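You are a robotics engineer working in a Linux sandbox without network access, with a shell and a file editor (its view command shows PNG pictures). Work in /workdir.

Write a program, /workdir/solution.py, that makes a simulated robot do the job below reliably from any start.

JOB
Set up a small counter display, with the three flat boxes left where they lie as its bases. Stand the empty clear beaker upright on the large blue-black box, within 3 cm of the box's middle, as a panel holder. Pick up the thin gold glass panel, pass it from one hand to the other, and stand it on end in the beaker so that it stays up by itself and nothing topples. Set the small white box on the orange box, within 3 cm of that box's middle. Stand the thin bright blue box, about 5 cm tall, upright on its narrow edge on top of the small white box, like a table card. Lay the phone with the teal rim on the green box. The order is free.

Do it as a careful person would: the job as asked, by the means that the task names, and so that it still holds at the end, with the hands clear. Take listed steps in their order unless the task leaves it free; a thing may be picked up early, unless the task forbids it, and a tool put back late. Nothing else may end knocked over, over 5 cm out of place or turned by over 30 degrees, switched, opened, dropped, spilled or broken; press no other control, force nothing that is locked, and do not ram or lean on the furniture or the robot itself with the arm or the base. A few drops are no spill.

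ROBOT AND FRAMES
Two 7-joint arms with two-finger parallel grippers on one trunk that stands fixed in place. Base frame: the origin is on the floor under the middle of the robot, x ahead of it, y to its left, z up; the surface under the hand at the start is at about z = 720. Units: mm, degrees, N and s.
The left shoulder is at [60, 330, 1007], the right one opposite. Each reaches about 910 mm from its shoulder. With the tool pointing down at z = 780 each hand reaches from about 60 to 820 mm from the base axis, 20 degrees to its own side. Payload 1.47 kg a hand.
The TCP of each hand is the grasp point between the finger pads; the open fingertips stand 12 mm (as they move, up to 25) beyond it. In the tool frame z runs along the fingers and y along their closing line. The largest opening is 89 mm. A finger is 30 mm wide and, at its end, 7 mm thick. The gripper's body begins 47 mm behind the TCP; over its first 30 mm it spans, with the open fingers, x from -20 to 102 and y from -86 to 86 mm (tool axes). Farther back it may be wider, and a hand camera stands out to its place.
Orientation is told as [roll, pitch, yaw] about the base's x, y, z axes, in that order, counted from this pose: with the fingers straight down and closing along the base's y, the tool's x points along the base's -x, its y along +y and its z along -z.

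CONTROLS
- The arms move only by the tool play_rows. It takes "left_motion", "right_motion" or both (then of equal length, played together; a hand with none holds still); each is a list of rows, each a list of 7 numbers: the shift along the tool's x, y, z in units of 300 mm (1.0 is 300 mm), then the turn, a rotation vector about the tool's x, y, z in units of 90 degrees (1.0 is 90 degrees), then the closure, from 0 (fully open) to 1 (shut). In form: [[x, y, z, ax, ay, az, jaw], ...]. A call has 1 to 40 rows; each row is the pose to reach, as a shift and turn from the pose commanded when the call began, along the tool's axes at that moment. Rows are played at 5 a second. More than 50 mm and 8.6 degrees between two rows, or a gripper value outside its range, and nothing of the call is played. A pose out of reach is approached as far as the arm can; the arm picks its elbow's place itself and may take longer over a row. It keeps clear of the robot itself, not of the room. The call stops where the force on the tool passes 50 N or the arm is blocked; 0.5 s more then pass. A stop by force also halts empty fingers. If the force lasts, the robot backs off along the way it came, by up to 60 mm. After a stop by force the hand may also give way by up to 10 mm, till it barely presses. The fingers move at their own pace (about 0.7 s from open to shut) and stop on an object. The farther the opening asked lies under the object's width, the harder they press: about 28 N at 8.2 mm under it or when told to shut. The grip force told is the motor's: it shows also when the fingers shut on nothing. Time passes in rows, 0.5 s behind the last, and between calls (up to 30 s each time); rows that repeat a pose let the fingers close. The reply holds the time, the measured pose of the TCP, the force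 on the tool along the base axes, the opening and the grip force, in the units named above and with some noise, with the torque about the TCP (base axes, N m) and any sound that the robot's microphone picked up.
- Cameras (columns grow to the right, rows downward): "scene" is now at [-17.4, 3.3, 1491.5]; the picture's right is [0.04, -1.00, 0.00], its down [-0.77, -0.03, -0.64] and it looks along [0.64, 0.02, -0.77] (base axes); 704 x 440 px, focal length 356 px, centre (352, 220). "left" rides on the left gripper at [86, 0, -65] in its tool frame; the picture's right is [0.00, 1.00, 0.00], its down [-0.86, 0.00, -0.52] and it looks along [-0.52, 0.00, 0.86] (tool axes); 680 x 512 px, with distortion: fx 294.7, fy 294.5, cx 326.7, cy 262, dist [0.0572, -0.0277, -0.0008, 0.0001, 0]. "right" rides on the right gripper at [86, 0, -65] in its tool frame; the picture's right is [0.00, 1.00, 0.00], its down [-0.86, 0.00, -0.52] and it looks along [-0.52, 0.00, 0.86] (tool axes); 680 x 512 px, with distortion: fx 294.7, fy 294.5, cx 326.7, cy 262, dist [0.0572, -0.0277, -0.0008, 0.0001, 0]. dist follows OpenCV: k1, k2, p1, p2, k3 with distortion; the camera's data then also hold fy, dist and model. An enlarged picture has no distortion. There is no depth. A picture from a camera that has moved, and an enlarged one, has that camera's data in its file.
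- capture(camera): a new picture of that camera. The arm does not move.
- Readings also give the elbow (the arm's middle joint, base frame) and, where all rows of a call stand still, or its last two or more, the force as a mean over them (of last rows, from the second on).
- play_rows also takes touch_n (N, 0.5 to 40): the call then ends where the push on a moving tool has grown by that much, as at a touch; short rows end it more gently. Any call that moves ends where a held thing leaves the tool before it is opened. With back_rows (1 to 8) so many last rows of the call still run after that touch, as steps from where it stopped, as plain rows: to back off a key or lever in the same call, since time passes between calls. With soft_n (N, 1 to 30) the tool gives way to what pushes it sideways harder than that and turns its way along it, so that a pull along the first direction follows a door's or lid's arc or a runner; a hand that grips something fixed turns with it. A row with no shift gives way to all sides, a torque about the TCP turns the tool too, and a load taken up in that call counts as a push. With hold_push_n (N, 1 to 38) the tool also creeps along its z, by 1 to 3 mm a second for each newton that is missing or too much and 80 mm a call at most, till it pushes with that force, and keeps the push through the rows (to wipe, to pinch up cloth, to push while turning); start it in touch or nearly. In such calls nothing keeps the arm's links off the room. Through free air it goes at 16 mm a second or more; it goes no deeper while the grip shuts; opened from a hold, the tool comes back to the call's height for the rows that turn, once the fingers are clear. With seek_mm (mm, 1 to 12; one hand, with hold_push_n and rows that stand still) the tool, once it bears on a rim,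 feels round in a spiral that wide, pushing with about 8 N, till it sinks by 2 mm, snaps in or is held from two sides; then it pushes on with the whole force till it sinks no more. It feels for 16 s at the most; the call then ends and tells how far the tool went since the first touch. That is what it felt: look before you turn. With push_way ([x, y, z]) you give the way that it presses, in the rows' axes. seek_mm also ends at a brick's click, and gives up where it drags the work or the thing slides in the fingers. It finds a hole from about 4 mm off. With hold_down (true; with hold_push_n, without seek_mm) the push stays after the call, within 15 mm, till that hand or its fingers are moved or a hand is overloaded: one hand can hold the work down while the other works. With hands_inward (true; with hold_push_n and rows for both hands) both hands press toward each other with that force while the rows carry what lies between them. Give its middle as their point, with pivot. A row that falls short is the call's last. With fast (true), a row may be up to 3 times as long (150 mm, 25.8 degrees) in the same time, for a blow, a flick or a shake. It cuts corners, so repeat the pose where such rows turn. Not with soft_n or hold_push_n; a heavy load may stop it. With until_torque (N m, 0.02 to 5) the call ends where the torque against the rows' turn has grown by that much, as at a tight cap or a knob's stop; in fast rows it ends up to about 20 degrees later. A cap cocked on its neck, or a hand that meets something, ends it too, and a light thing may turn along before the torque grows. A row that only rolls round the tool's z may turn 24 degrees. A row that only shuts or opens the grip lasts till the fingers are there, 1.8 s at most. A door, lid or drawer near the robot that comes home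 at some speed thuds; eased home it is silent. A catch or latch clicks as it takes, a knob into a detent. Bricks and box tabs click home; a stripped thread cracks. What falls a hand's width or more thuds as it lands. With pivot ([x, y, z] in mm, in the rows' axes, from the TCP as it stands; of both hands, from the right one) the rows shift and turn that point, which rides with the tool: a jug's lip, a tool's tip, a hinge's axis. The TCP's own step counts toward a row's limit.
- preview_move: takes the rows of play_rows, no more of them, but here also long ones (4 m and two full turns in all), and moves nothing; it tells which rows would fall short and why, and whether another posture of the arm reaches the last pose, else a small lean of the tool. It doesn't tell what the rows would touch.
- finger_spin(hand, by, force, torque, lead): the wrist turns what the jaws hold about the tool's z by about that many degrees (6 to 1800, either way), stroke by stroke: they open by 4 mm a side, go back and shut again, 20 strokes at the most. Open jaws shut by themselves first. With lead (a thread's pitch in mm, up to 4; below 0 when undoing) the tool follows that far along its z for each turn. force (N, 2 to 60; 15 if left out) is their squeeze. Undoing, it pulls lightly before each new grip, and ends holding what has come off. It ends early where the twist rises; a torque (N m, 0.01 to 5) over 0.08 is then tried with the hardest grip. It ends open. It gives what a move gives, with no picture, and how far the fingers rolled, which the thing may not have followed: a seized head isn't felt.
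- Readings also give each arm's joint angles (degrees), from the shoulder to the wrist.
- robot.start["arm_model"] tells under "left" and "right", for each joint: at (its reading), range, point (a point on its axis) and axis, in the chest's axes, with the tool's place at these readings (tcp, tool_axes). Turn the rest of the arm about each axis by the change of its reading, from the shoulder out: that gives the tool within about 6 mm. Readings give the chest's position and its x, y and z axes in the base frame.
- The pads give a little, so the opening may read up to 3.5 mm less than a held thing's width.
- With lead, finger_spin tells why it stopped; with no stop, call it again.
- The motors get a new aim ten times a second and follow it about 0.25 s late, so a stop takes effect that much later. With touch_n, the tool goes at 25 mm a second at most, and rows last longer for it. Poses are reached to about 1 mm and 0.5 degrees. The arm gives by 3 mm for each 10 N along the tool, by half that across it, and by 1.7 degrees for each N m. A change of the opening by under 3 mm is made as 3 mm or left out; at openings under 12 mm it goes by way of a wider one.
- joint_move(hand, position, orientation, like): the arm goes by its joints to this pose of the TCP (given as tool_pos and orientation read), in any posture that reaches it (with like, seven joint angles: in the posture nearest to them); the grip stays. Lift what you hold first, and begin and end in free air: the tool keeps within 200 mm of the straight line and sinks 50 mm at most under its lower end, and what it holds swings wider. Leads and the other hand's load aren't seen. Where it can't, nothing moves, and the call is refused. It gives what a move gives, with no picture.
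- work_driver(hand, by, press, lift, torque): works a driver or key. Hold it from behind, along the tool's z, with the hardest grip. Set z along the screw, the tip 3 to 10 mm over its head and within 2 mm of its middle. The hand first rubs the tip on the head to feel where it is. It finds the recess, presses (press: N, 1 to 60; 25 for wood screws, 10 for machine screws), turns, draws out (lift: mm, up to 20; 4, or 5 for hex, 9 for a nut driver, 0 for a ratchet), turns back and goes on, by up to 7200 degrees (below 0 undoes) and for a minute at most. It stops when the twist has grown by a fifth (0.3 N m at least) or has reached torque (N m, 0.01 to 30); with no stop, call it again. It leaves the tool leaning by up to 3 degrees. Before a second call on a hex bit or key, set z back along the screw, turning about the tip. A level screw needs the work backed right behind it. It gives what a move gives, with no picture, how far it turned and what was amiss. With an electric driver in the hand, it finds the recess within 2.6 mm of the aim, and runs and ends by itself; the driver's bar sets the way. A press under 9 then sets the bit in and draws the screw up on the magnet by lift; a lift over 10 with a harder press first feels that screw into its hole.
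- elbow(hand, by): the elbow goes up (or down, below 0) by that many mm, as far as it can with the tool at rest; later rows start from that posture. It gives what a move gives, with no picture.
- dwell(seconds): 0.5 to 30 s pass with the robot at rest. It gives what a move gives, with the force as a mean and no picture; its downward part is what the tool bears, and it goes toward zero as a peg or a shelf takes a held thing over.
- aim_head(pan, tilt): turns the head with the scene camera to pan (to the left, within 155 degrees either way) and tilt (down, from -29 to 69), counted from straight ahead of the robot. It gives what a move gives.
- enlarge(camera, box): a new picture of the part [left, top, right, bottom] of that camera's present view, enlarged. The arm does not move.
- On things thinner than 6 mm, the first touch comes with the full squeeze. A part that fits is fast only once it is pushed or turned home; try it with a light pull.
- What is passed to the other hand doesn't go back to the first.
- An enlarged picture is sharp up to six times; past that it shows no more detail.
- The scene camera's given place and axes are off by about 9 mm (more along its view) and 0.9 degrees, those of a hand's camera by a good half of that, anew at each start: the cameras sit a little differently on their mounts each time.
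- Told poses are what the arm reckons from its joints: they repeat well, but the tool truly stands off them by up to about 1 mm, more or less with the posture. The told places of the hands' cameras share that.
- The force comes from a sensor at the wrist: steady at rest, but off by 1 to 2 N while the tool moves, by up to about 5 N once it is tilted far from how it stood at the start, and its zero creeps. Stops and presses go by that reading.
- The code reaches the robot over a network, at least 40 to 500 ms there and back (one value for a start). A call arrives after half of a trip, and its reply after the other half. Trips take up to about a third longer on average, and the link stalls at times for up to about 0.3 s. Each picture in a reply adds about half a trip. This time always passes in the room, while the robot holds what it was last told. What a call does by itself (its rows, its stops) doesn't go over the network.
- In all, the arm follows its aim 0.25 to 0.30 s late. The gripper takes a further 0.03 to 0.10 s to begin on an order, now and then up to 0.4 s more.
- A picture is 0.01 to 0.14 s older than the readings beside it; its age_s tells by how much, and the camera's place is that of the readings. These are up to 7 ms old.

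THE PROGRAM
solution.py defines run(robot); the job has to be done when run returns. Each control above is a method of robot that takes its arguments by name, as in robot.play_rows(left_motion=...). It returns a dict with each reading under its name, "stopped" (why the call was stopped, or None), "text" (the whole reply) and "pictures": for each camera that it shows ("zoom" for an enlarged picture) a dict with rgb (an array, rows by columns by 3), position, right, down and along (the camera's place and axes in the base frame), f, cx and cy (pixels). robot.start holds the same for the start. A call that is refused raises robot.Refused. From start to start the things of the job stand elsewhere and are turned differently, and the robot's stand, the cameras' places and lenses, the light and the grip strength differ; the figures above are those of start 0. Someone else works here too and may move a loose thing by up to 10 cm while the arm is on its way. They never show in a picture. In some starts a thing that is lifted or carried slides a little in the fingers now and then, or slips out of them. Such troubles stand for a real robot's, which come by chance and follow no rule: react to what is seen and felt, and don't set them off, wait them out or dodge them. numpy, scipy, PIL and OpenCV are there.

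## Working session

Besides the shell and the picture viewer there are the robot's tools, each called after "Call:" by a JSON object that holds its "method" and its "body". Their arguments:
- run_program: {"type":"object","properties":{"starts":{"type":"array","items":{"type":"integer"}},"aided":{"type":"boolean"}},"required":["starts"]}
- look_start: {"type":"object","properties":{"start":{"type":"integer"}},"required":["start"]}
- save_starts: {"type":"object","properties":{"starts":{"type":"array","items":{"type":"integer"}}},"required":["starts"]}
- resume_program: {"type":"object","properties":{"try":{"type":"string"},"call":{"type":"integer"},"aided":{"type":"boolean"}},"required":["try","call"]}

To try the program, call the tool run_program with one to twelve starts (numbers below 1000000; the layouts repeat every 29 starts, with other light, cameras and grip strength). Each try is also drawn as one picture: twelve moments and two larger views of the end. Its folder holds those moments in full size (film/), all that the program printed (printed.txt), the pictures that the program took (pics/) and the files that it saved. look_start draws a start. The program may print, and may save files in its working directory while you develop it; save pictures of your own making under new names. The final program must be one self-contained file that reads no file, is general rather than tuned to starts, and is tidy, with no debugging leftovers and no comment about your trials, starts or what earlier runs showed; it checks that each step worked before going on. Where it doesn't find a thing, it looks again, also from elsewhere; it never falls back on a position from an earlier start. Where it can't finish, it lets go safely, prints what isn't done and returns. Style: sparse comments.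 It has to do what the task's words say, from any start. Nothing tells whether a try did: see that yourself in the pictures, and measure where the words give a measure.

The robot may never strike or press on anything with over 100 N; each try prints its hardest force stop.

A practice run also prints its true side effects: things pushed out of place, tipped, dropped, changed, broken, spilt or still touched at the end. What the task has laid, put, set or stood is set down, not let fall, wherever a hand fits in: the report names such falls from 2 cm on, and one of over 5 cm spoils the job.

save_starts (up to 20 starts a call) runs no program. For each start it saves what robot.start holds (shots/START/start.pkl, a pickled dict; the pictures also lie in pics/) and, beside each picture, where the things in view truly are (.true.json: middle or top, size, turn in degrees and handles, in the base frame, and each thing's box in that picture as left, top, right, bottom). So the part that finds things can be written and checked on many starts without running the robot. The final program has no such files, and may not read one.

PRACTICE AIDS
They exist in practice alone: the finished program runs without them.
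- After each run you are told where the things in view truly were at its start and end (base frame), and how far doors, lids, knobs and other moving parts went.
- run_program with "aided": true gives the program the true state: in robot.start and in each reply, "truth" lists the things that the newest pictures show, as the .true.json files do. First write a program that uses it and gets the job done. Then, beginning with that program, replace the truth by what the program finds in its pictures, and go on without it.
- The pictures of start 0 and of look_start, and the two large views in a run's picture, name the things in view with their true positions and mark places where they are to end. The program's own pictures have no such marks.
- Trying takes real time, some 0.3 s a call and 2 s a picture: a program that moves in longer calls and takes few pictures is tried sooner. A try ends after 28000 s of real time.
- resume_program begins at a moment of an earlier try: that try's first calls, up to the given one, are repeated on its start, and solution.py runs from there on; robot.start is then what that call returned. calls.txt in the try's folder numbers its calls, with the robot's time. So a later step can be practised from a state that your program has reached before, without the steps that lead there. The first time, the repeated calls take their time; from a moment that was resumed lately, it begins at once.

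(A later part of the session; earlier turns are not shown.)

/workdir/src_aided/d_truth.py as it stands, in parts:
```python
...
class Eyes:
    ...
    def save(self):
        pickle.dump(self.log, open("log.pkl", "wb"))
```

```bash
cd /workdir; cat src/f_job.py
```

```text
# ---------------------------------------------------------------- the job

LOOKOUTS = (((420, 130, 1010), 0, 0), ((560, 40, 980), 90, 12), ((640, 200, 980), 180, 20), ((520, 330, 1000), 270, 0))
LOOKOUT_SHIFTS = ((0, 0, 0), (-90, 110, 10))
LEEWAY = {"beaker": 20, "white box": 20, "blue box": 13, "phone": 28, "panel": 30}
MOUTH, SEAT = 37.0, 27.0  # the beaker's inner radius at the rim; the height at which its taper bears the panel
FOOT = 76.1  # a grip on the beaker's foot is narrower than this, one near its rim wider
PITCH = 360 / BEAKER_FACETS
EASY, DETOUR = 12.0, 6.0
MOST_TRIES = 8
BOWS = (0, -0.12, 0.12, -0.25, 0.25, -0.4, 0.4)


class Job:
    def __init__(self, robot):
        self.robot, self.readings = robot, dict(robot.start)
        self.arms = {side: Arm(robot, self.readings, side) for side in ("left", "right")}
        self.eyes = Eyes(robot, self.arms)
        self.things, self.unseen, self.tried = self.eyes.things, [], {name: [] for name in GOALS}
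        self.panel_arms, self.passed, self.widest = list(self.arms.values())[::-1], False, 0.0

    def other(self, arm):
        return self.arms["right" if arm.side == "left" else "left"]

    def arms_for(self, thing):
        return self.panel_arms if thing.name == "panel" else self.arms.values()

    def loads(self):
        return [arm.load for arm in self.arms.values() if arm.load]

    def space(self, floor=TABLE, without=None):
        table = Thing("table", shift(self.eyes.edge + 392, 0, TABLE), (800, 1600, 0))
        return Space([thing for thing in (*self.things.values(), table) if thing.top > floor + 1
                      and thing.name != without and thing not in self.loads()], self.eyes.clutter)

    def done(self, name):
        thing, base = self.things.get(name), self.things.get(GOALS[name])
        if not thing or not base or thing in self.loads() or thing.offset_from(base) > LEEWAY[name]:
            return False
        if name == "panel":
            return abs(thing.pose[2, 1]) > 0.8 and base.foot - 10 < thing.foot < base.top - 20
        return thing.upright and abs(thing.foot - base.top) < 6

    # ------------------------------------------------------------ getting about

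    def lowest_route(self, arm, goal, bow, space):
        """The lowest route on which the arm and its load keep clear, with less margin near a cramped end."""
        gap = max(arm.gap, arm.opening)
        points = np.vstack([finger_points(gap)] + ([apply(arm.in_hand, arm.load.skin)] if arm.load else []))

        def margins(poses):
            swept = np.concatenate([arm.outline(poses, gap), apply(poses, points)], 1)
            return np.min([space.known.clearance(swept), space.clutter.clearance(swept) + 10, swept[..., 2].min(1) - TABLE], 0)

        first, last = np.maximum(margins(np.array([arm.pose, goal])) - 1, 12)
        for height in np.arange(min(arm.pose[2, 3], goal[2, 3]), 1200, 20):
            legs = arm.route(goal, height, bow)
            growth = 4 * np.arange(len(legs[1]))
            if (margins(legs[1]) > np.minimum(first + growth, last + growth[::-1]).clip(0, 26)).all():
                break
        return legs

    def hazard(self, arm, poses, space):
        """Grows with awkward postures, with how high a load is carried and with how little of the way is over bare table."""
        hazards = 2.0 * np.isinf(arm.strain(poses)) + 0.05
        if arm.load:
            load = apply(poses @ arm.in_hand, arm.load.skin)
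            bare = (self.eyes.bare > 0) & (space.known.maps[-1] == 0)
            hazards += (load[..., 2].min(1) - TABLE) / 100 * (1.3 - bare[cells(load)].mean(1))
        return hazards.sum()

    def travel(self, arm, goal):
        space = self.space()
        legs = min((self.lowest_route(arm, goal, bow, space) for bow in BOWS), key=lambda legs: self.hazard(arm, legs[1], space))
        arm.move([*np.vstack(legs)[1:-1], goal])
        arm.raise_elbow()

    def park(self, arm):
        goal = shift(360, arm.sign * 500, 1050) @ turn(z=arm.sign * 270) @ DOWN
        if not arm.load:
            arm.opening = OPEN
        if apart(arm.pose, goal)[0] > 20:
            self.travel(arm, goal)
        arm.unwind()

    def stand_back(self):
        """Takes the hands up and away from the things, with what they still hold."""
        for arm in self.arms.values():
            if arm.load and not arm.holds():
                del self.things[arm.load.name]
                arm.load = None
            if arm.pose[2, 3] < 970:
                if not arm.load:
                    arm.set_opening(arm.gap + 20, 2)
                arm.rise(HOVER)

    # ------------------------------------------------------------ looking

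    def sweep(self, offset):
        """Pictures of the table from all sides, by the hands that are free."""
        views = []
        for arm in self.arms.values():
            self.park(self.other(arm))
            for position, yaw, lean in [] if arm.load else LOOKOUTS[::1 if arm.posture(arm.pose)[1] < 0 else -1]:
                x, y, z = np.add(position, offset)
                self.travel(arm, shift(x, arm.sign * y, z) @ turn(y=-lean) @ turn(z=arm.sign * yaw) @ DOWN)
                views.append(self.eyes.look(arm.side))
            self.park(arm)
        return views + self.eyes.overview()

    def survey(self):
        self.readings.update(self.robot.aim_head(pan=0, tilt=50))
        views = []
        for offset in LOOKOUT_SHIFTS:
            views += self.sweep(offset)
            self.unseen = self.eyes.take_stock(views)
            if not self.unseen:
                break
        self.eyes.carve(views)

    def look_from(self, arm, pose, opening=OPEN):
        for idle in self.arms.values():
            if idle is not arm or arm.twist() > 55:
                self.park(idle)
        arm.opening = opening
        self.travel(arm, pose)
        return self.eyes.look(arm.side)

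    def find_top(self, thing):
        """Looks at one end of a toppled box; its top is the end that bears print."""
        space, options = self.space(without=thing.name), []
        for arm, end, distance in product(self.arms.values(), (1, -1), (70, 110)):
            way = end * thing.pose[:3, 2]
            pose = frame(thing.centre + distance * (way + UP), -UP, way)
            sight = thing.centre + way * thing.size[2] / 2 + np.arange(10, 60, 10)[:, None] * (way + UP)
            cost = arm.strain(pose) + space.hand_cost(arm, pose[None], OPEN)[0] + space.cost(sight) + distance / 40 - 30 * way[2]
            options.append((np.inf if arm.load else cost, arm, end, pose))
        cost, arm, end, pose = by_cost(options)
        if np.isfinite(cost):
            view = self.look_from(arm, pose)
            if self.eyes.track(thing, [view]) and view.shows_print(thing, end) != (end > 0):
                thing.pose = thing.pose @ turn(x=180)

    def unconfirmed(self, names, views):
        """Follows the things in the views, the top ones first; one that is in place vouches for those under it."""
        missing, vouched = [], []
        for name in names:
            if name in vouched or name in self.things and self.eyes.track(self.things[name], views):
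                vouched += [GOALS[name]] if name in GOALS and self.done(name) else []
            else:
                missing.append(name)
        return missing

    def review(self):
        for arm in sorted(self.arms.values(), key=lambda arm: arm.load is not None):
            self.park(arm)
        names = [name for name in (*reversed(GOALS), *BASES) if self.things.get(name) not in self.loads()]
        missing = self.unconfirmed(names, self.eyes.overview() + [self.eyes.look(side) for side in self.arms])
        self.unseen = [name for name in names if name in missing + self.unseen]
        for offset in LOOKOUT_SHIFTS:
            if self.unseen:
                views = self.sweep(offset)
                self.unseen = [name for name in self.unconfirmed(self.unseen, views) if not self.eyes.seek(name, views)]
        for thing in self.things.values():
            if thing.name.endswith("box") and not thing.upright and thing not in self.loads():
                self.find_top(thing)

    # ------------------------------------------------------------ planning

    def spots_on_base(self, thing):
        base, period = self.things[GOALS[thing.name]], 90 if thing.name.endswith("box") else 180
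        along = 0 if base.name in ROUND else heading(base.pose[:3, 0])
        centre = shift(*base.centre[:2], base.top + thing.size[2] / 2) @ turn(z=along)
        yaws = np.arange(0, 360, 15)
        costs = np.minimum(yaws % period, -yaws % period) / 15 * (thing.name not in ROUND)
        poses = [centre @ turn(z=yaw) for yaw in yaws]
        floor = TABLE if thing.name == "panel" else base.top
        return Spots(thing, poses, costs, self.space(floor, thing.name), floor)

    def spots_on_table(self, thing):
        """Bare places between the arms, where a thing can wait for another grip; a toppled one may lie across there."""
        tilts = (0, -40, 40, -140, 140) if thing.name == "panel" else (0,)
        rests = [(turn(z=yaw) @ turn(x=tilt), DETOUR) for yaw, tilt in product(range(0, 360, 30), tilts)]
        if thing.name in TOPPLED_SLIDES and not thing.upright:
            rests += [(turn(x=tilt) @ turn(z=roll), 10 * DETOUR) for tilt, roll in product((-90, 90), range(0, 360, 90))]
        places = np.array([shift(x, y, TABLE) for x, y in product(range(360, 700, 25), range(-250, 200, 25))])
        poses = np.vstack([places @ shift(z=Thing(thing.name, rest).height / 2) @ rest for rest, _ in rests])
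        costs = np.repeat([cost for _, cost in rests], len(places)) + norm(poses[:, :2, 3] - (520, -100)) / 80
        costs += sum(3 + 3 * (norm(poses[:, :2, 3] - tool[:2, 3]) < 120) for tool in self.tried[thing.name])
        bare = self.eyes.bare[cells(apply(poses, thing.skin))].all(1)
        return Spots(thing, poses[bare], costs[bare], self.space(TABLE, thing.name), TABLE)

    def seat(self, arm, in_hand, space):
        """The cost and the pose of the panel in the beaker, held like this and set across the beaker's widest."""
        beaker, end = self.things["beaker"], held_end(in_hand)
        centre = shift(*beaker.centre[:2], beaker.foot + SEAT + SIZES["panel"][1] / 2)
        poses = np.array([centre @ turn(z=self.widest + k * PITCH) @ turn(x=90 * end) for k in range(BEAKER_FACETS)])
        tools = poses @ inverse(in_hand)
        return by_cost(zip(reach_cost(arm, tools, 120) + space.hand_cost(arm, tools, OPEN), poses))

    def meeting(self, giver, in_hand, space):
        """The cost, the panel's pose and the other hand's hold on its free end for the handover."""
        taker, end = self.other(giver), -held_end(in_hand)
        places = (OFFERS if giver.side == "right" else MIRROR @ OFFERS @ MIRROR @ turn(z=180)) @ turn(z=90 - 90 * end)
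        gives = places @ inverse(in_hand)
        give_costs = giver.strain(gives) + (places[:, 2, 3] - 880) / 100 + 4 * (1 + gives[:, 2, 2])
        best = np.inf, None, None
        for lean, flip in product((0, -15, 15), (0, 180)):
            hold = frame((0, end * 63, 0), (0, -end, 0), UP) @ turn(z=flip) @ turn(y=lean) @ shift(z=27 - tip_length(71))
            takes, waits = places @ hold, places @ hold @ shift(z=-60)
            costs = give_costs + taker.strain(takes) + taker.strain(waits) + 4 * (1 + takes[:, 2, 2])
            costs += (lean / 15) ** 2 + self.seat(taker, inverse(hold), space)[0]

            def crowding(rows):
                return space.cost(apply(places[rows], self.things["panel"].skin)) + sum(
                    space.hand_cost(arm, poses[rows], OPEN) for arm, poses in ((giver, gives), (taker, takes), (taker, waits)))

            if costs.min() < best[0] and hands_apart(inverse(in_hand), hold) > 20:
                cost, row = settle(costs, crowding)
                best = by_cost([best, (cost, places[row], hold)])
        return best

    def places(self, thing):
        """Where a thing may be laid. The panel is laid only across the beaker, where it can be gripped well."""
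        return [self.spots_on_base(thing)] + ([] if thing.name == "panel" else [self.spots_on_table(thing)])

    def panel_cost(self, arm, in_hand, space):
        return (self.seat if self.passed else self.meeting)(arm, in_hand, space)[0]

    def plan(self, thing):
        """The cheapest way to take the thing and to go on with it, as (cost, arm, grasp)."""
        def onward(arm, grasp):
            laid = min(spots.best(arm, grasp.in_hand, grasp.width)[0] for spots in places)
            return min(self.panel_cost(arm, grasp.in_hand, space), laid + 5 * DETOUR) if thing.name == "panel" else laid

        floor = TABLE - 40 if thing.name == "panel" else thing.foot if TABLE < thing.foot < TABLE + 60 else TABLE
        candidates, space, places = grasps(thing, floor), self.space(floor, thing.name), self.places(thing)
        for grasp, tool in product(candidates, self.tried[thing.name]):
            grasp.cost += 6 * np.less(apart(grasp.pose, tool), (8, 5)).all()
        best = np.inf, None, None
        for arm in self.arms_for(thing):
            weighed = set()
            for cost, grasp in rank_grasps(arm, candidates, space, floor):
                if cost < best[0] and grasp.in_hand.tobytes() not in weighed:
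                    weighed.add(grasp.in_hand.tobytes())
                    best = by_cost([best, (cost + onward(arm, grasp), arm, grasp)])
        return best

    def drags(self, thing, courses, gap):
        """The ways to drag a thing under the fingertips through two poses each, as (cost, arm, tool poses, end)."""
        space, ways = self.space(TABLE, thing.name), []
        holds, hold_costs = presses(thing, gap)
        for stop, end in courses:
            legs = (thing.pose, stop), (stop, end)
            path = np.array([blend(*leg, t) for leg in legs for t in np.linspace(0, 1, 20)])
            swept, tools = apply(path, thing.skin), path @ holds[:, None]
            clearances = space.known.clearance(swept)
            bare = self.eyes.bare[cells(swept)] | (swept[..., 0] < self.eyes.edge + 12) & (thing.name == "panel")
            if clearances.min() > min(clearances[0], 6) - 2 and bare.all():
                effort = sum(0.03 * distance + 6 * angle / (distance + 1) for distance, angle in (apart(*leg) for leg in legs))
                borne = apply(tools[:, -1], finger_points(gap))[..., 0].min(1) > self.eyes.edge + 15
                effort += np.maximum(12 - clearances, 0).mean() + 3 * space.cost(swept[-1] * [1, 1, 0] + TABLE * UP)
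                for arm in self.arms_for(thing):
                    costs = hold_costs + arm.strain(tools[:, ::3]).max(1) + reach_cost(arm, tools[:, 0])
                    cost, row = settle(np.where(borne, costs, np.inf), lambda rows: [
                        space.hand_cost(arm, poses, gap, TABLE - 5).max() for poses in tools[rows, ::3]])
                    ways += [(cost + effort, arm, tools[row], end)] if np.isfinite(cost) else []
        return sorted(ways, key=lambda way: way[0])

    def way_out(self, thing):
        """The arm, gap and tool poses that drag a thing into the open, or the flat panel's end over the table's edge."""
        if thing.name == "panel" and thing.height < 10:
            ends = [shift(self.eyes.edge + 24, y, thing.centre[2]) @ turn(z=yaw)
                    for y, yaw in product(range(-400, 401, 40), (90, -90))]
            courses = [(shift(back) @ end, end) for end, back in product(ends, range(0, 421, 60))]
            for _, arm, tools, end in self.drags(thing, courses, 44)[:30]:
                if self.plan(Thing("panel", end))[1]:
                    return arm, 44, tools
        ends = [shift(*far * turn(z=yaw)[:3, 0]) @ thing.pose for yaw, far in product(range(0, 360, 20), (45, 70, 95, 120))]
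        courses = [(blend(thing.pose, end, 0.5), end) for end in ends
                   if all(norm((end - tool)[:2, 3]) > 40 for tool in self.tried[thing.name])]
        return next(((arm, 14, tools) for _, arm, tools, _ in self.drags(thing, courses, 14)), None)

    def covered(self, thing):
        return any((footprint(thing, 12) & footprint(other)).any() for other in self.things.values() if other.foot > thing.top - 1)

    def due(self):
        """The things that are not yet in place and whose base is ready for them."""
        for name, base in GOALS.items():
            ready = self.done(base) if base in GOALS else base in self.things
            if ready and name in self.things and not self.done(name) and len(self.tried[name]) < MOST_TRIES:
                yield self.things[name]

    def next_step(self):
        """The first thing that is easy to take now; a hard one waits till the others have made room."""
        hard = []
        for thing in self.due():
            cost, arm, grasp = self.plan(thing)
            if cost < EASY and not self.covered(thing):
                return thing, arm, grasp
            hard += [(thing, arm, grasp)] if arm else []
        return min(reversed(hard), key=lambda step: len(self.tried[step[0].name]), default=None)

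    # ------------------------------------------------------------ handling

    def approach(self, thing, arm, grasp):
        """Comes over the thing and looks at it from there. Returns the arm, the grasp and the pose for it."""
        for _ in range(4):
            planned = thing.pose
            if not self.eyes.track(thing, [self.look_from(arm, shift(z=HOVER) @ grasp.pose, grasp.opening)]):
                self.unseen.append(thing.name)
                raise Trouble(f"the {thing.name} is not where it was")
            distance, angle = apart(planned, thing.pose)
            if distance < 8 and angle < 6:
                return arm, grasp, thing.pose @ inverse(planned) @ grasp.pose
            _, arm, grasp = self.plan(thing)
            if not arm:
                break
        raise Trouble(f"no way to take the {thing.name}")

    def make_room(self):
        """Drags a low thing that no grip can reach to where one can. Tells whether there was one."""
        for thing in self.due():
            way = thing.foot < TABLE + 5 and thing.height < (70 if thing.name == "panel" else 48) and self.way_out(thing)
            if way:
                (arm, gap, tools), planned = way, thing.centre
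                self.tried[thing.name].append(tools[0])
                self.eyes.track(thing, [self.look_from(arm, shift(z=HOVER) @ tools[0], gap)])
                if norm(thing.centre - planned) < 8:
                    arm.move([shift(z=12) @ tools[0]])
                    if arm.feel([shift(z=-thing.height / 2 - 5) @ tools[0]], 3, 3):
                        arm.call(shift(z=arm.pose[2, 3] - tools[0, 2, 3]) @ tools, hold_push_n=7)
                        thing.pose = tools[-1] @ inverse(tools[0]) @ thing.pose
                    arm.follow([shift(z=HOVER) @ arm.pose], 0.6)
                self.review()
                return True
        return False

    def square_up(self, arm, thing, pose):
        """Turns a thing that is gripped askew to the pose, where it lies, and grips it anew."""
        start, opening = arm.pose, arm.opening
        arm.follow([pose @ inverse(thing.pose) @ start], 0.4)
        arm.set_opening(OPEN, 2)
        thing.pose = pose
        arm.move([start], 0.6)
        arm.set_opening(opening, 4)

    def pick_up(self, thing, arm, grasp):
        self.tried[thing.name].append(grasp.pose)
        arm, grasp, goal = self.approach(thing, arm, grasp)
        arm.move([shift(z=GRIP_DEPTH[thing.name] + 12) @ goal])
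        if arm.feel([goal], 5):
            raise Trouble(f"a finger met something on its way around the {thing.name}")
        if thing.name not in GLASS and len(self.tried[thing.name]) < 3 and self.eyes.look(arm.side).shows_wood(thing):
            raise Trouble(f"the {thing.name} is no longer between the fingers")
        if grasp.on_floor:
            advance = (tip_length(grasp.width) - tip_length(arm.gap)) * abs(goal[2, 2])
            touched = arm.feel([shift(z=-advance - 5) @ goal], 1.5, 3)
            arm.move([shift(z=arm.pose[2, 3] + advance - 1.5 - goal[2, 3] if touched else 1) @ goal])
        arm.set_opening(grasp.width - SQUEEZE, 4)
        if arm.holds() and arm.gap > grasp.width + 0.6 and apart(thing.pose, goal @ grasp.in_hand)[1] > 2:
            self.square_up(arm, thing, goal @ grasp.in_hand)
        if not arm.holds() or not -6.5 < arm.gap - grasp.width < (5 if thing.name == "white box" else 2):
            raise Trouble(f"the grip on the {thing.name} failed")
        if thing.name == "beaker" and not thing.upright and (arm.gap > FOOT) != (inverse(grasp.in_hand)[2, 3] > 0):
            thing.pose = thing.pose @ turn(x=180)
            raise Trouble("the beaker lies with its mouth the other way")
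        arm.load, arm.in_hand = thing, grasp.in_hand
        if thing.name == "panel":
            self.panel_arms = [arm]
        arm.rise(50, 0.4)

    def gauge(self, arm):
        """Grips the standing beaker at four headings; the openings tell across which it is widest."""
        start, centre, gaps = arm.pose, arm.load.centre, [arm.gap]
        way = -arm.sign * np.sign(arm.posture(start)[1])
        arm.load = None
        for k in (1, 2, 3):
            arm.set_opening(OPEN)
            arm.call([about(centre, turn(z=way * k * PITCH / 4)) @ start])
            arm.set_opening(gaps[0] - SQUEEZE, 2)
            gaps.append(arm.gap)
        if np.ptp(gaps) > 4:
            raise Trouble("the beaker does not stand between the fingers")
        self.widest = heading(start[:3, 1]) + way * heading((gaps[0] - gaps[2], gaps[1] - gaps[3])) / BEAKER_FACETS

    def lower(self, arm, goal):
        """Brings the load down until it is borne; one that hangs askew is pressed level. Tells whether it has landed."""
        touched = arm.feel([shift(z=5) @ goal], 4) or arm.feel([shift(z=-8) @ goal], 1.2)
        if arm.pose[2, 3] > goal[2, 3] + 6:
            arm.feel([shift(z=-3) @ goal], 2, 9)
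        return touched and arm.pose[2, 3] < goal[2, 3] + 30

    def let_go(self, arm, pose):
        thing = arm.load
        if thing.name == "beaker":
            self.gauge(arm)
        arm.load, thing.pose = None, pose
        arm.set_opening(arm.gap + 20, 3)
        arm.rise(HOVER)

    def set_down(self, arm):
        thing, base = arm.load, self.things[GOALS[arm.load.name]]
        for _ in range(3):
            planned = base.pose
            cost, pose = by_cost(spots.best(arm, arm.in_hand, arm.gap) for spots in self.places(thing))
            if not np.isfinite(cost):
                raise Trouble(f"no place for the {thing.name}")
            self.travel(arm, shift(z=40) @ pose @ inverse(arm.in_hand))
            self.eyes.track(base, [self.eyes.look(arm.side)])
            if apart(planned, base.pose)[0] < 12:
                base.pose = planned
                break
        if not self.lower(arm, pose @ inverse(arm.in_hand)):
            raise Trouble(f"the {thing.name} did not land where it should")
        self.let_go(arm, pose)
        if thing.name != "beaker" and not self.eyes.track(thing, [self.eyes.look(arm.side)]):
            raise Trouble(f"the {thing.name} did not stay where it was set")

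    def pass_panel(self, giver):
        taker, panel = self.other(giver), giver.load
        for _ in range(3):
            cost, place, hold = self.meeting(giver, giver.in_hand, self.space())
            if not np.isfinite(cost):
                raise Trouble("no way to pass the panel")
            self.park(taker)
            self.travel(giver, place @ inverse(giver.in_hand))
            self.travel(taker, place @ hold @ shift(z=-60))
            self.eyes.refit(giver, [self.eyes.close_up(panel.centre, 350)] + [self.eyes.look(side) for side in self.arms])
            if apart(place, panel.pose)[1] < 10:
                break
        goal = panel.pose @ hold
        taker.move([goal @ shift(z=-40)])
        if not taker.feel([goal], 5):
            taker.set_opening(panel.size[0] - SQUEEZE, 4)
        if not taker.holds():
            taker.set_opening(OPEN)
            taker.move([goal @ shift(z=-60)])
            raise Trouble("the other hand missed the panel")
        giver.load, taker.load, taker.in_hand = None, panel, inverse(hold)
        self.panel_arms, self.passed = [taker], True
        giver.set_opening(OPEN, 2)
        giver.move([giver.pose @ shift(z=-70)])
        self.park(giver)

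    def way_in(self, arm, seat):
        """One corner of the panel dips in and runs against the wall, so that the other clears the rim."""
        beaker = self.things["beaker"]
        side = seat[:3, 0] * np.sign(seat[:3, 0] @ (arm.shoulder - beaker.centre))
        upright = shift(*(MOUTH - arm.load.size[0] / 2) * side + (beaker.height - SEAT - 9) * UP) @ seat
        tilted = about(beaker.centre + beaker.height / 2 * UP + MOUTH * side, turn(*13 * np.cross(UP, side))) @ upright
        stages = ((tilted, -9, 18), (tilted, -9, 0), (tilted, 2.5, 0), (upright, 2.5, -2), (seat, 0, 65))
        return [shift(*over * side + up * UP) @ pose @ inverse(arm.in_hand) for pose, over, up in stages]

    def aim_panel(self, arm):
        """Hangs the panel over the beaker and measures both. Returns the pose in which it is to stand."""
        panel, beaker = arm.load, self.things["beaker"]
        for _ in range(3):
            cost, seat = self.seat(arm, arm.in_hand, self.space())
            if not np.isfinite(cost):
                raise Trouble("no way to bring the panel to the beaker")
            self.travel(arm, shift(z=115) @ seat @ inverse(arm.in_hand))
            views = [self.eyes.look(arm.side), self.eyes.close_up(panel.centre - 60 * UP, 450)]
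            self.eyes.refit(arm, views)
            self.eyes.track(beaker, views)
            if panel.offset_from(beaker) < 6:
                break
        return shift(*beaker.centre[:2] - seat[:2, 3]) @ seat

    def stand_panel(self, arm):
        panel = arm.load
        for _ in range(4):
            seat = self.aim_panel(arm)
            start, *path = self.way_in(arm, seat)
            arm.move([start], 0.5)
            if not arm.feel(path, 4):
                break
            arm.rise(45)
        else:
            raise Trouble("the panel does not clear the beaker's rim")
        for twist in (0, 2, -1, 1):
            pose = about(seat[:3, 3], turn(z=twist * PITCH / 4)) @ seat
            goal = pose @ inverse(arm.in_hand)
            path = [shift(z=8) @ arm.pose, shift(z=arm.pose[2, 3] + 8 - goal[2, 3]) @ goal] if twist else []
            if not (arm.feel(path + [shift(z=8) @ goal], 4) or arm.feel([shift(z=-30) @ goal], 1.2)):
                arm.rise(150)
                raise Trouble("the beaker is not under the panel")
            if arm.pose[2, 3] < goal[2, 3] + 18:
                break
        self.let_go(arm, panel.pose)
        if not self.eyes.track(panel, [self.eyes.look(arm.side), self.eyes.close_up(panel.centre, 450)]):
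            raise Trouble("the panel did not stay where it was set")

    def advance(self):
        """Does the next piece of the job; tells whether there was one."""
        arm = next((arm for arm in self.arms.values() if arm.load), None)
        if not arm:
            step = self.next_step()
            if not step:
                return self.make_room()
            self.pick_up(*step)
        elif arm.load.name == "panel" and np.isfinite(self.panel_cost(arm, arm.in_hand, self.space())):
            (self.stand_panel if self.passed else self.pass_panel)(arm)
        else:
            self.set_down(arm)
        return True

    def give_up(self):
        """Lays down what a hand still holds."""
        self.stand_back()
        for arm in self.arms.values():
            if arm.load:
                cost, pose = self.spots_on_table(arm.load).best(arm, arm.in_hand, arm.gap)
                if np.isfinite(cost):
                    self.travel(arm, shift(z=40) @ pose @ inverse(arm.in_hand))
                    self.lower(arm, pose @ inverse(arm.in_hand))
                    self.let_go(arm, pose)
            self.park(arm)

    def attempt(self, action):
        try:
            return action()
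        except (Trouble, self.robot.Refused) as trouble:
            print("Setback:", trouble)

    def round(self):
        """Looks the table over and does what is left; tells whether nothing was."""
        self.stand_back()
        self.review() if self.things else self.survey()
        return not sum(1 for _ in takewhile(lambda _: self.advance(), range(24)))

    def run(self):
        if not any(self.attempt(self.round) for _ in range(10)):
            self.attempt(self.give_up)
        for name, base in GOALS.items():
            if not self.done(name):
                print(f"Not done: the {name} is not in its place at the {base}.")
            elif name in self.unseen:
                print(f"Not confirmed: the {name} was set down but is not seen there.")


def run(robot):
    Job(robot).run()
```

```bash
cd /workdir; awk 'NR>84' runs/023_start213/calls.txt | cut -c1-60 | paste - - - ; ls runs/023_start213/pics | grep png | tr '\n' ' '
```

```text
85 182.6 s play_rows	86 182.8 s capture	87 184.5 s play_rows
88 186.6 s play_rows	89 189.1 s play_rows	90 191.3 s play_rows
91 193.7 s play_rows	92 195.4 s play_rows	93 197.1 s play_rows
94 202.9 s play_rows	95 205.4 s play_rows	96 205.5 s enlarge
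97 206.0 s enlarge	98 206.4 s capture	99 206.7 s capture
100 210.5 s play_rows	101 210.6 s capture	102 214.5 s play_rows
103 214.7 s capture	104 218.5 s play_rows	105 218.7 s capture
106 222.7 s play_rows	107 222.9 s capture	108 228.6 s play_rows
109 232.5 s play_rows	110 234.0 s joint_move	111 236.3 s play_rows
112 236.5 s capture	113 240.4 s play_rows	114 240.5 s capture
115 244.5 s play_rows	116 244.7 s capture	117 248.5 s play_rows
118 248.7 s capture	119 254.4 s play_rows	120 258.3 s play_rows
121 259.9 s joint_move	122 260.0 s enlarge	123 260.3 s enlarge
124 267.6 s play_rows	125 267.8 s capture	126 269.6 s play_rows
127 271.3 s play_rows	128 271.5 s capture	129 272.9 s play_rows
130 274.6 s play_rows	131 279.2 s play_rows	132 279.4 s enlarge
133 279.7 s enlarge	134 279.9 s capture	135 280.2 s capture
136 286.9 s play_rows	137 287.0 s capture	138 288.8 s play_rows
139 290.5 s play_rows	140 290.6 s capture	141 292.1 s play_rows
142 293.8 s play_rows	143 298.5 s play_rows	144 298.6 s enlarge
145 298.9 s enlarge	146 299.2 s capture	147 299.5 s capture
148 307.5 s play_rows	149 307.7 s capture	150 309.5 s play_rows
151 311.2 s play_rows	152 313.4 s play_rows	153 314.7 s play_rows
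154 316.9 s play_rows	155 318.6 s play_rows	156 320.6 s play_rows
157 322.3 s play_rows	158 324.0 s play_rows	159 329.6 s play_rows
160 331.1 s play_rows	161 331.2 s enlarge	162 331.5 s enlarge
163 331.8 s capture	164 332.1 s capture	165 335.6 s play_rows
166 335.7 s capture	167 339.6 s play_rows	168 339.7 s capture
169 343.6 s play_rows	170 343.8 s capture	171 347.8 s play_rows
172 348.0 s capture	173 353.6 s play_rows	174 357.8 s play_rows
175 359.2 s elbow	176 360.7 s joint_move	177 363.0 s play_rows
178 363.2 s capture	179 367.1 s play_rows	180 367.2 s capture
181 371.1 s play_rows	182 371.2 s capture	183 375.1 s play_rows
184 375.3 s capture	185 381.0 s play_rows	186 384.9 s play_rows
187 386.4 s elbow	188 388.0 s joint_move	189 388.1 s enlarge
190 388.4 s enlarge	191 394.9 s play_rows	192 395.1 s capture
193 396.8 s play_rows	194 398.5 s play_rows	195 400.5 s play_rows
196 401.8 s play_rows	197 404.4 s play_rows	198 405.9 s play_rows
199 408.0 s play_rows	200 409.3 s play_rows	201 411.8 s play_rows
202 413.5 s play_rows	203 417.7 s play_rows	204 417.9 s capture
205 420.6 s play_rows	206 422.3 s play_rows	207 424.4 s play_rows
208 426.1 s play_rows	209 426.3 s capture	210 428.1 s play_rows
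211 429.8 s play_rows	212 433.1 s play_rows	213 433.3 s enlarge
214 433.6 s enlarge	215 433.8 s capture	216 434.1 s capture
000_left.png 000_right.png 000_scene.png 008_left.png 011_left.png 013_left.png 016_left.png 021_right.png 023_right.png 026_right.png 028_right.png 035_scene.png 036_zoom.png 037_zoom.png 041_right.png 049_right.png 071_left.png 074_left.png 081_left.png 087_left.png 090_left.png 093_left.png 098_left.png 104_left.png 109_right.png 121_zoom.png 122_zoom.png 123_left.png 124_right.png 126_left.png 129_left.png 131_left.png 133_left.png 139_right.png 141_right.png 144_right.png 146_right.png 151_zoom.png 152_zoom.png 154_right.png 157_right.png 162_zoom.png 163_zoom.png 164_left.png 165_right.png 167_right.png 171_right.png 175_zoom.png 176_zoom.png 177_left.png 178_right.png 181_right.png 194_zoom.png 195_zoom.png 196_left.png 197_right.png 199_left.png 201_left.png 204_left.png 206_left.png 213_right.png 215_right.png 217_right.png 219_right.png 225_zoom.png 226_zoom.png 228_right.png 241_right.png 246_right.png 251_zoom.png 252_zoom.png 253_left.png 254_right.png 
```

```bash
cd /workdir; python3 -c "
from PIL import Image, ImageDraw
d='runs/023_start213/pics/'
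ns=['109_right','121_zoom','122_zoom','139_right','141_right','144_right','154_right','157_right','171_right']
o=Image.new('RGB',(3*560,3*420))
for k,n in enumerate(ns):
    i=Image.open(d+n+'.png').convert('RGB'); i.thumbnail((560,420)); ImageDraw.Draw(i).text((4,4),n,fill=(255,0,0))
    o.paste(i,((k%3)*560,(k//3)*420))
o.save('v/213_m.png')
"; cat src/e_eyes.py
```

```text
# ---------------------------------------------------------------- finding things

LEVELS = TABLE + np.array([0, 8, 16, 28, 40, 55, 70, 90, 110, 135, 160, 190, 220, 260])
REACHABLE = np.hypot(MAP_X, MAP_Y) < 980
FLAT = np.eye(4)
NUDGES = ((16, 0), (-16, 0), (0, 16), (0, -16))


def template(shape, yaw, hollow):
    """A filter that answers to this flat shape, or to its border alone, against its surroundings."""
    size = int(abs(shape).max() * 1.5 / CELL) + 5
    inside = np.zeros((2 * size + 1,) * 2, np.uint8)
    outline = (shape @ turn(z=yaw)[:2, :2].T / CELL + size)[:, ::-1]
    cv2.fillConvexPoly(inside, cv2.convexHull(np.round(outline * 16).astype(np.int32)), 1, shift=4)
    ring = cv2.dilate(inside, disc(3 if hollow else 4)) - cv2.dilate(inside, disc(0 if hollow else 1))
    inside -= hollow * cv2.erode(inside, disc(3))
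    return (inside / inside.sum() - ring / ring.sum()).astype(np.float32)


class Eyes:
    def __init__(self, robot, arms):
        self.robot, self.arms, self.things = robot, arms, {}
        self.mounts = {camera: np.zeros(6) for camera in ("scene", *arms)}
        self.free = np.zeros((len(LEVELS), *GRID), bool)
        self.clutter, self.bare, self.edge, self.scene = np.zeros(GRID), np.ones(GRID, np.uint8), CORNER[0], None

    def look(self, camera, box=None):
        reply = self.robot.capture(camera=camera) if box is None else self.robot.enlarge(camera=camera, box=box)
        hands = [solid for arm in self.arms.values() for solid in arm.solids()]
        return View(next(iter(reply["pictures"].values())), self.mounts[camera], hands,
                    [thing.solid() for thing in self.things.values()])

    def close_up(self, point, span):
        """The scene camera's enlarged view of a stretch of that many mm around a point."""
        self.scene = self.scene or self.look("scene")
        (pixel,), (depth,) = self.scene.project(np.array([point], float))
        limit = np.array(self.scene.valid.shape[::-1])
        size = limit * np.clip(span * self.scene.K[0, 0] / depth / limit[0], 1 / 6, 1)
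        corner = np.clip(pixel - size / 2, 0, limit - size)
        return self.look("scene", [int(v) for v in (*corner, *corner + size)])

    def overview(self):
        return [self.close_up((580, y, TABLE), 850) for y in (230, -230)]

    def unblocked(self, view, thing):
        """The pixels in which nothing known stands before the thing."""
        return view.clear([other.solid() for other in self.things.values()
                           if other.name not in (thing.name, "beaker") and other.centre[2] > thing.top])

    def fit(self, things, views, radii, freedom=SLIDING, mounts=()):
        """Draws the things' outlines onto the views' edges. Returns the share of them that is seen there."""
        pairs = [(view, thing, self.unblocked(view, thing)) for view in views for thing in things if view.shows(thing.solid())]
        moved = np.zeros(len(things) * len(freedom))
        for radius in radii:
            sightings = [Sighting(view, thing, radius, clear) for view, thing, clear in pairs if view.shows(thing.solid())]
            adjust(sightings, things, freedom, moved, mounts, max(radius / 4, 0.6))
        visible = sum(s.visible.sum() for s in sightings)
        return sum(s.matched() for s in sightings) / max([visible, 1] + [0.4 * len(s.visible) for s in sightings])

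    def guesses(self, name, views, rests=(FLAT,), floors=((TABLE, True),)):
        """Poses at which the views, laid over each other in level planes, have the thing's colour and size."""
        found = []
        for rest, (floor, area) in product(rests, floors):
            model = Thing(name, rest)
            model.pose = shift(z=floor + model.height / 2) @ rest
            shape = apply(model.pose, model.visible_corners())
            tube = name == "beaker" and model.upright
            tall = model.upright and model.height > 40
            levels = np.linspace(floor + model.height / 8, model.top, 4) if tall else [shape[:, 2].mean()]
            total, weight = np.zeros(GRID, np.float32), np.full(GRID, 0.3 * len(levels), np.float32)
            for view in views:
                clear = self.unblocked(view, model)
                total += sum(view.on_plane(cv2.blur((view.look(name) - 0.5) * clear, (3, 3)), z) for z in levels)
                weight += sum(view.on_plane(clear, z) for z in levels)
            yaws = [0] if tube else range(-84, 96, 12)
            scores = np.array([cv2.filter2D(total / weight, -1, template(shape[:, :2], yaw, name == "beaker")) for yaw in yaws])
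            best = scores.max(0) * (area & REACHABLE) * (1 + cv2.dilate(self.bare, disc(4))) / 2
            for i, j in np.argwhere((best == cv2.dilate(best, np.ones((11, 11)))) & (best > (0.06 if tube else 0.12))):
                pose = shift(MAP_X[i, j], MAP_Y[i, j]) @ turn(z=yaws[scores[:, i, j].argmax()]) @ model.pose
                found.append((best[i, j], pose))
        return sorted(found, key=lambda guess: -guess[0])[:8 * len(rests)]

    def find(self, name, views, rests=(FLAT,), floors=((TABLE, True),), freedoms=(SLIDING,)):
        """Looks for the thing, also where it was last known. Notes its pose and tells whether it was found."""
        known = self.things.get(name)
        guesses = self.guesses(name, views, rests, floors)
        guesses += [(likeness, shift(*nudge) @ pose) for likeness, pose in guesses[:2] for nudge in NUDGES]
        if name == "white box":
            guesses += [(likeness, about(pose[:3, 3], turn(z=90)) @ pose) for likeness, pose in guesses[:4]]
        ranked = []
        for (likeness, pose), freedom in product(guesses + ([(1.1, known.pose)] if known else []), freedoms):
            thing = Thing(name, pose)
            unmoved = known is not None and pose is known.pose
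            share = self.fit([thing], views, (8, 5, 3) if unmoved else (14, 6, 3), freedom)
            share -= 0.15 * (not unmoved and self.clutter[cells(thing.centre)] > 0)
            if share > (0.5 if unmoved else 0.68) - 0.1 * (name == "beaker"):
                ranked.append((share + likeness / 3 - 0.06 * (freedom is FREE), thing))
        if ranked:
            best = max(ranked, key=lambda pair: pair[0])[1]
            self.things.setdefault(name, best).pose = best.pose
        return bool(ranked)

    def track(self, thing, views):
        """Looks for the thing, resting as it did, within the distance that someone may have moved it."""
        propped = thing.name == "panel" and thing.height > 4
        near = np.hypot(MAP_X - thing.centre[0], MAP_Y - thing.centre[1]) < (20 if propped else 130)
        rest, freedoms = shift(*-thing.centre) @ thing.pose, (SLIDING, FREE) if propped else (SLIDING,)
        return self.find(thing.name, views, [rest], [(thing.foot, near)], freedoms)

    def seek(self, name, views):
        """Looks for a thing that may have fallen anywhere and onto any side, or leans on something."""
        held = [arm.load for arm in self.arms.values()]
        floors = [(TABLE, True)] + [(t.top, footprint(t, 8)) for t in self.things.values()
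                                    if t.name not in (name, "beaker", "panel", "blue box") and t not in held]
        rests = [FLAT, turn(x=90), turn(y=90)][:{"white box": 3, "blue box": 3, "beaker": 2}.get(name, 1)]
        return self.find(name, views, rests, floors, (SLIDING, FREE))

    def refit(self, arm, views):
        """Measures how the load lies in the hand, where it may slide and swing between the pads."""
        tool, axes, best = arm.pose, arm.pose[:3, :3].T, (0.5, arm.load.pose)
        for swing, sunk in product((0, -8, 8, -16, 16, -26, 26, -38, 38, -52, 52), (0, 10)):
            thing = Thing(arm.load.name, shift(z=-sunk) @ tool @ turn(y=swing) @ arm.in_hand)
            freedom = np.block([[axes, 0 * axes], [np.radians(np.cross(axes, thing.centre - tool[:3, 3])), axes]])
            share = self.fit([thing], views, (12, 7, 3, 3), freedom * np.c_[[4, 0.5, 4, 2, 4, 2]])
            best = max(best, (share - abs(swing) / 400, thing.pose), key=lambda pair: pair[0])
        arm.load.pose, arm.in_hand = best[1], inverse(tool) @ best[1]

    def take_stock(self, views):
        """Finds all things and, from them, the cameras' true places. Returns the names of those not found."""
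        def calibrate(radii):
            boxes = [thing for name, thing in self.things.items() if name.endswith("box")]
            self.fit(boxes, views, radii, mounts=list(self.mounts.values()))

        self.things.clear()
        for name in (*BASES, "blue box"):
            for _, pose in self.guesses(name, views)[:1]:
                self.things[name] = Thing(name, pose)
        calibrate((22, 10, 4))
        self.things.clear()
        if self.find("panel", views, floors=[(z, True) for z in TABLE + np.arange(0, 130, 20)], freedoms=(LEVEL,)):
            (x, y, _), height = self.things["panel"].centre, max(self.things["panel"].foot - TABLE, 0)
            self.things["stand"] = Thing("stand", shift(x, y, TABLE + height / 2), (*SIZES["stand"][:2], height))
        for name in (*BASES, "blue box", "white box", "phone", "beaker"):
            self.find(name, views)
        calibrate((4, 3))
        return [name for name in (*BASES, *GOALS) if name not in self.things]

    def carve(self, views):
        """Maps the clutter: wherever wood or a known thing's top is seen, the space before it is free."""
        things = self.things.values()
        for view in views:
            clear = view.clear()
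            wood = (cv2.medianBlur(view.look("wood"), 5) > 0.5) & ~view.cover([thing.solid() for thing in things], 2)
            for free, z in zip(self.free, LEVELS):
                seen = wood | view.cover([thing.solid() for thing in things if thing.top < z], 2)
                free |= view.on_plane(seen * clear, z) > 0.9
        for thing in things:
            self.free[0] |= footprint(thing, 8) & (thing.foot < TABLE + 5)
        self.bare = cv2.morphologyEx(self.free[0].astype(np.uint8), cv2.MORPH_CLOSE, disc(2))
        self.edge = np.percentile(MAP_X[self.bare[:, abs(MAP_Y[0]) < 350].argmax(0), 0], 70) + CELL
        table = np.zeros(GRID, np.uint8)
        cv2.fillConvexPoly(table, cv2.convexHull(cv2.findNonZero(cv2.erode(self.bare, disc(3)))), 1)
        heights = np.where(self.free.any(0), LEVELS[self.free.argmax(0)], LEVELS[-1]) * ~self.free[0] * table
        self.clutter = cv2.morphologyEx(heights.astype(np.float32), cv2.MORPH_OPEN, np.ones((3, 3)))
```

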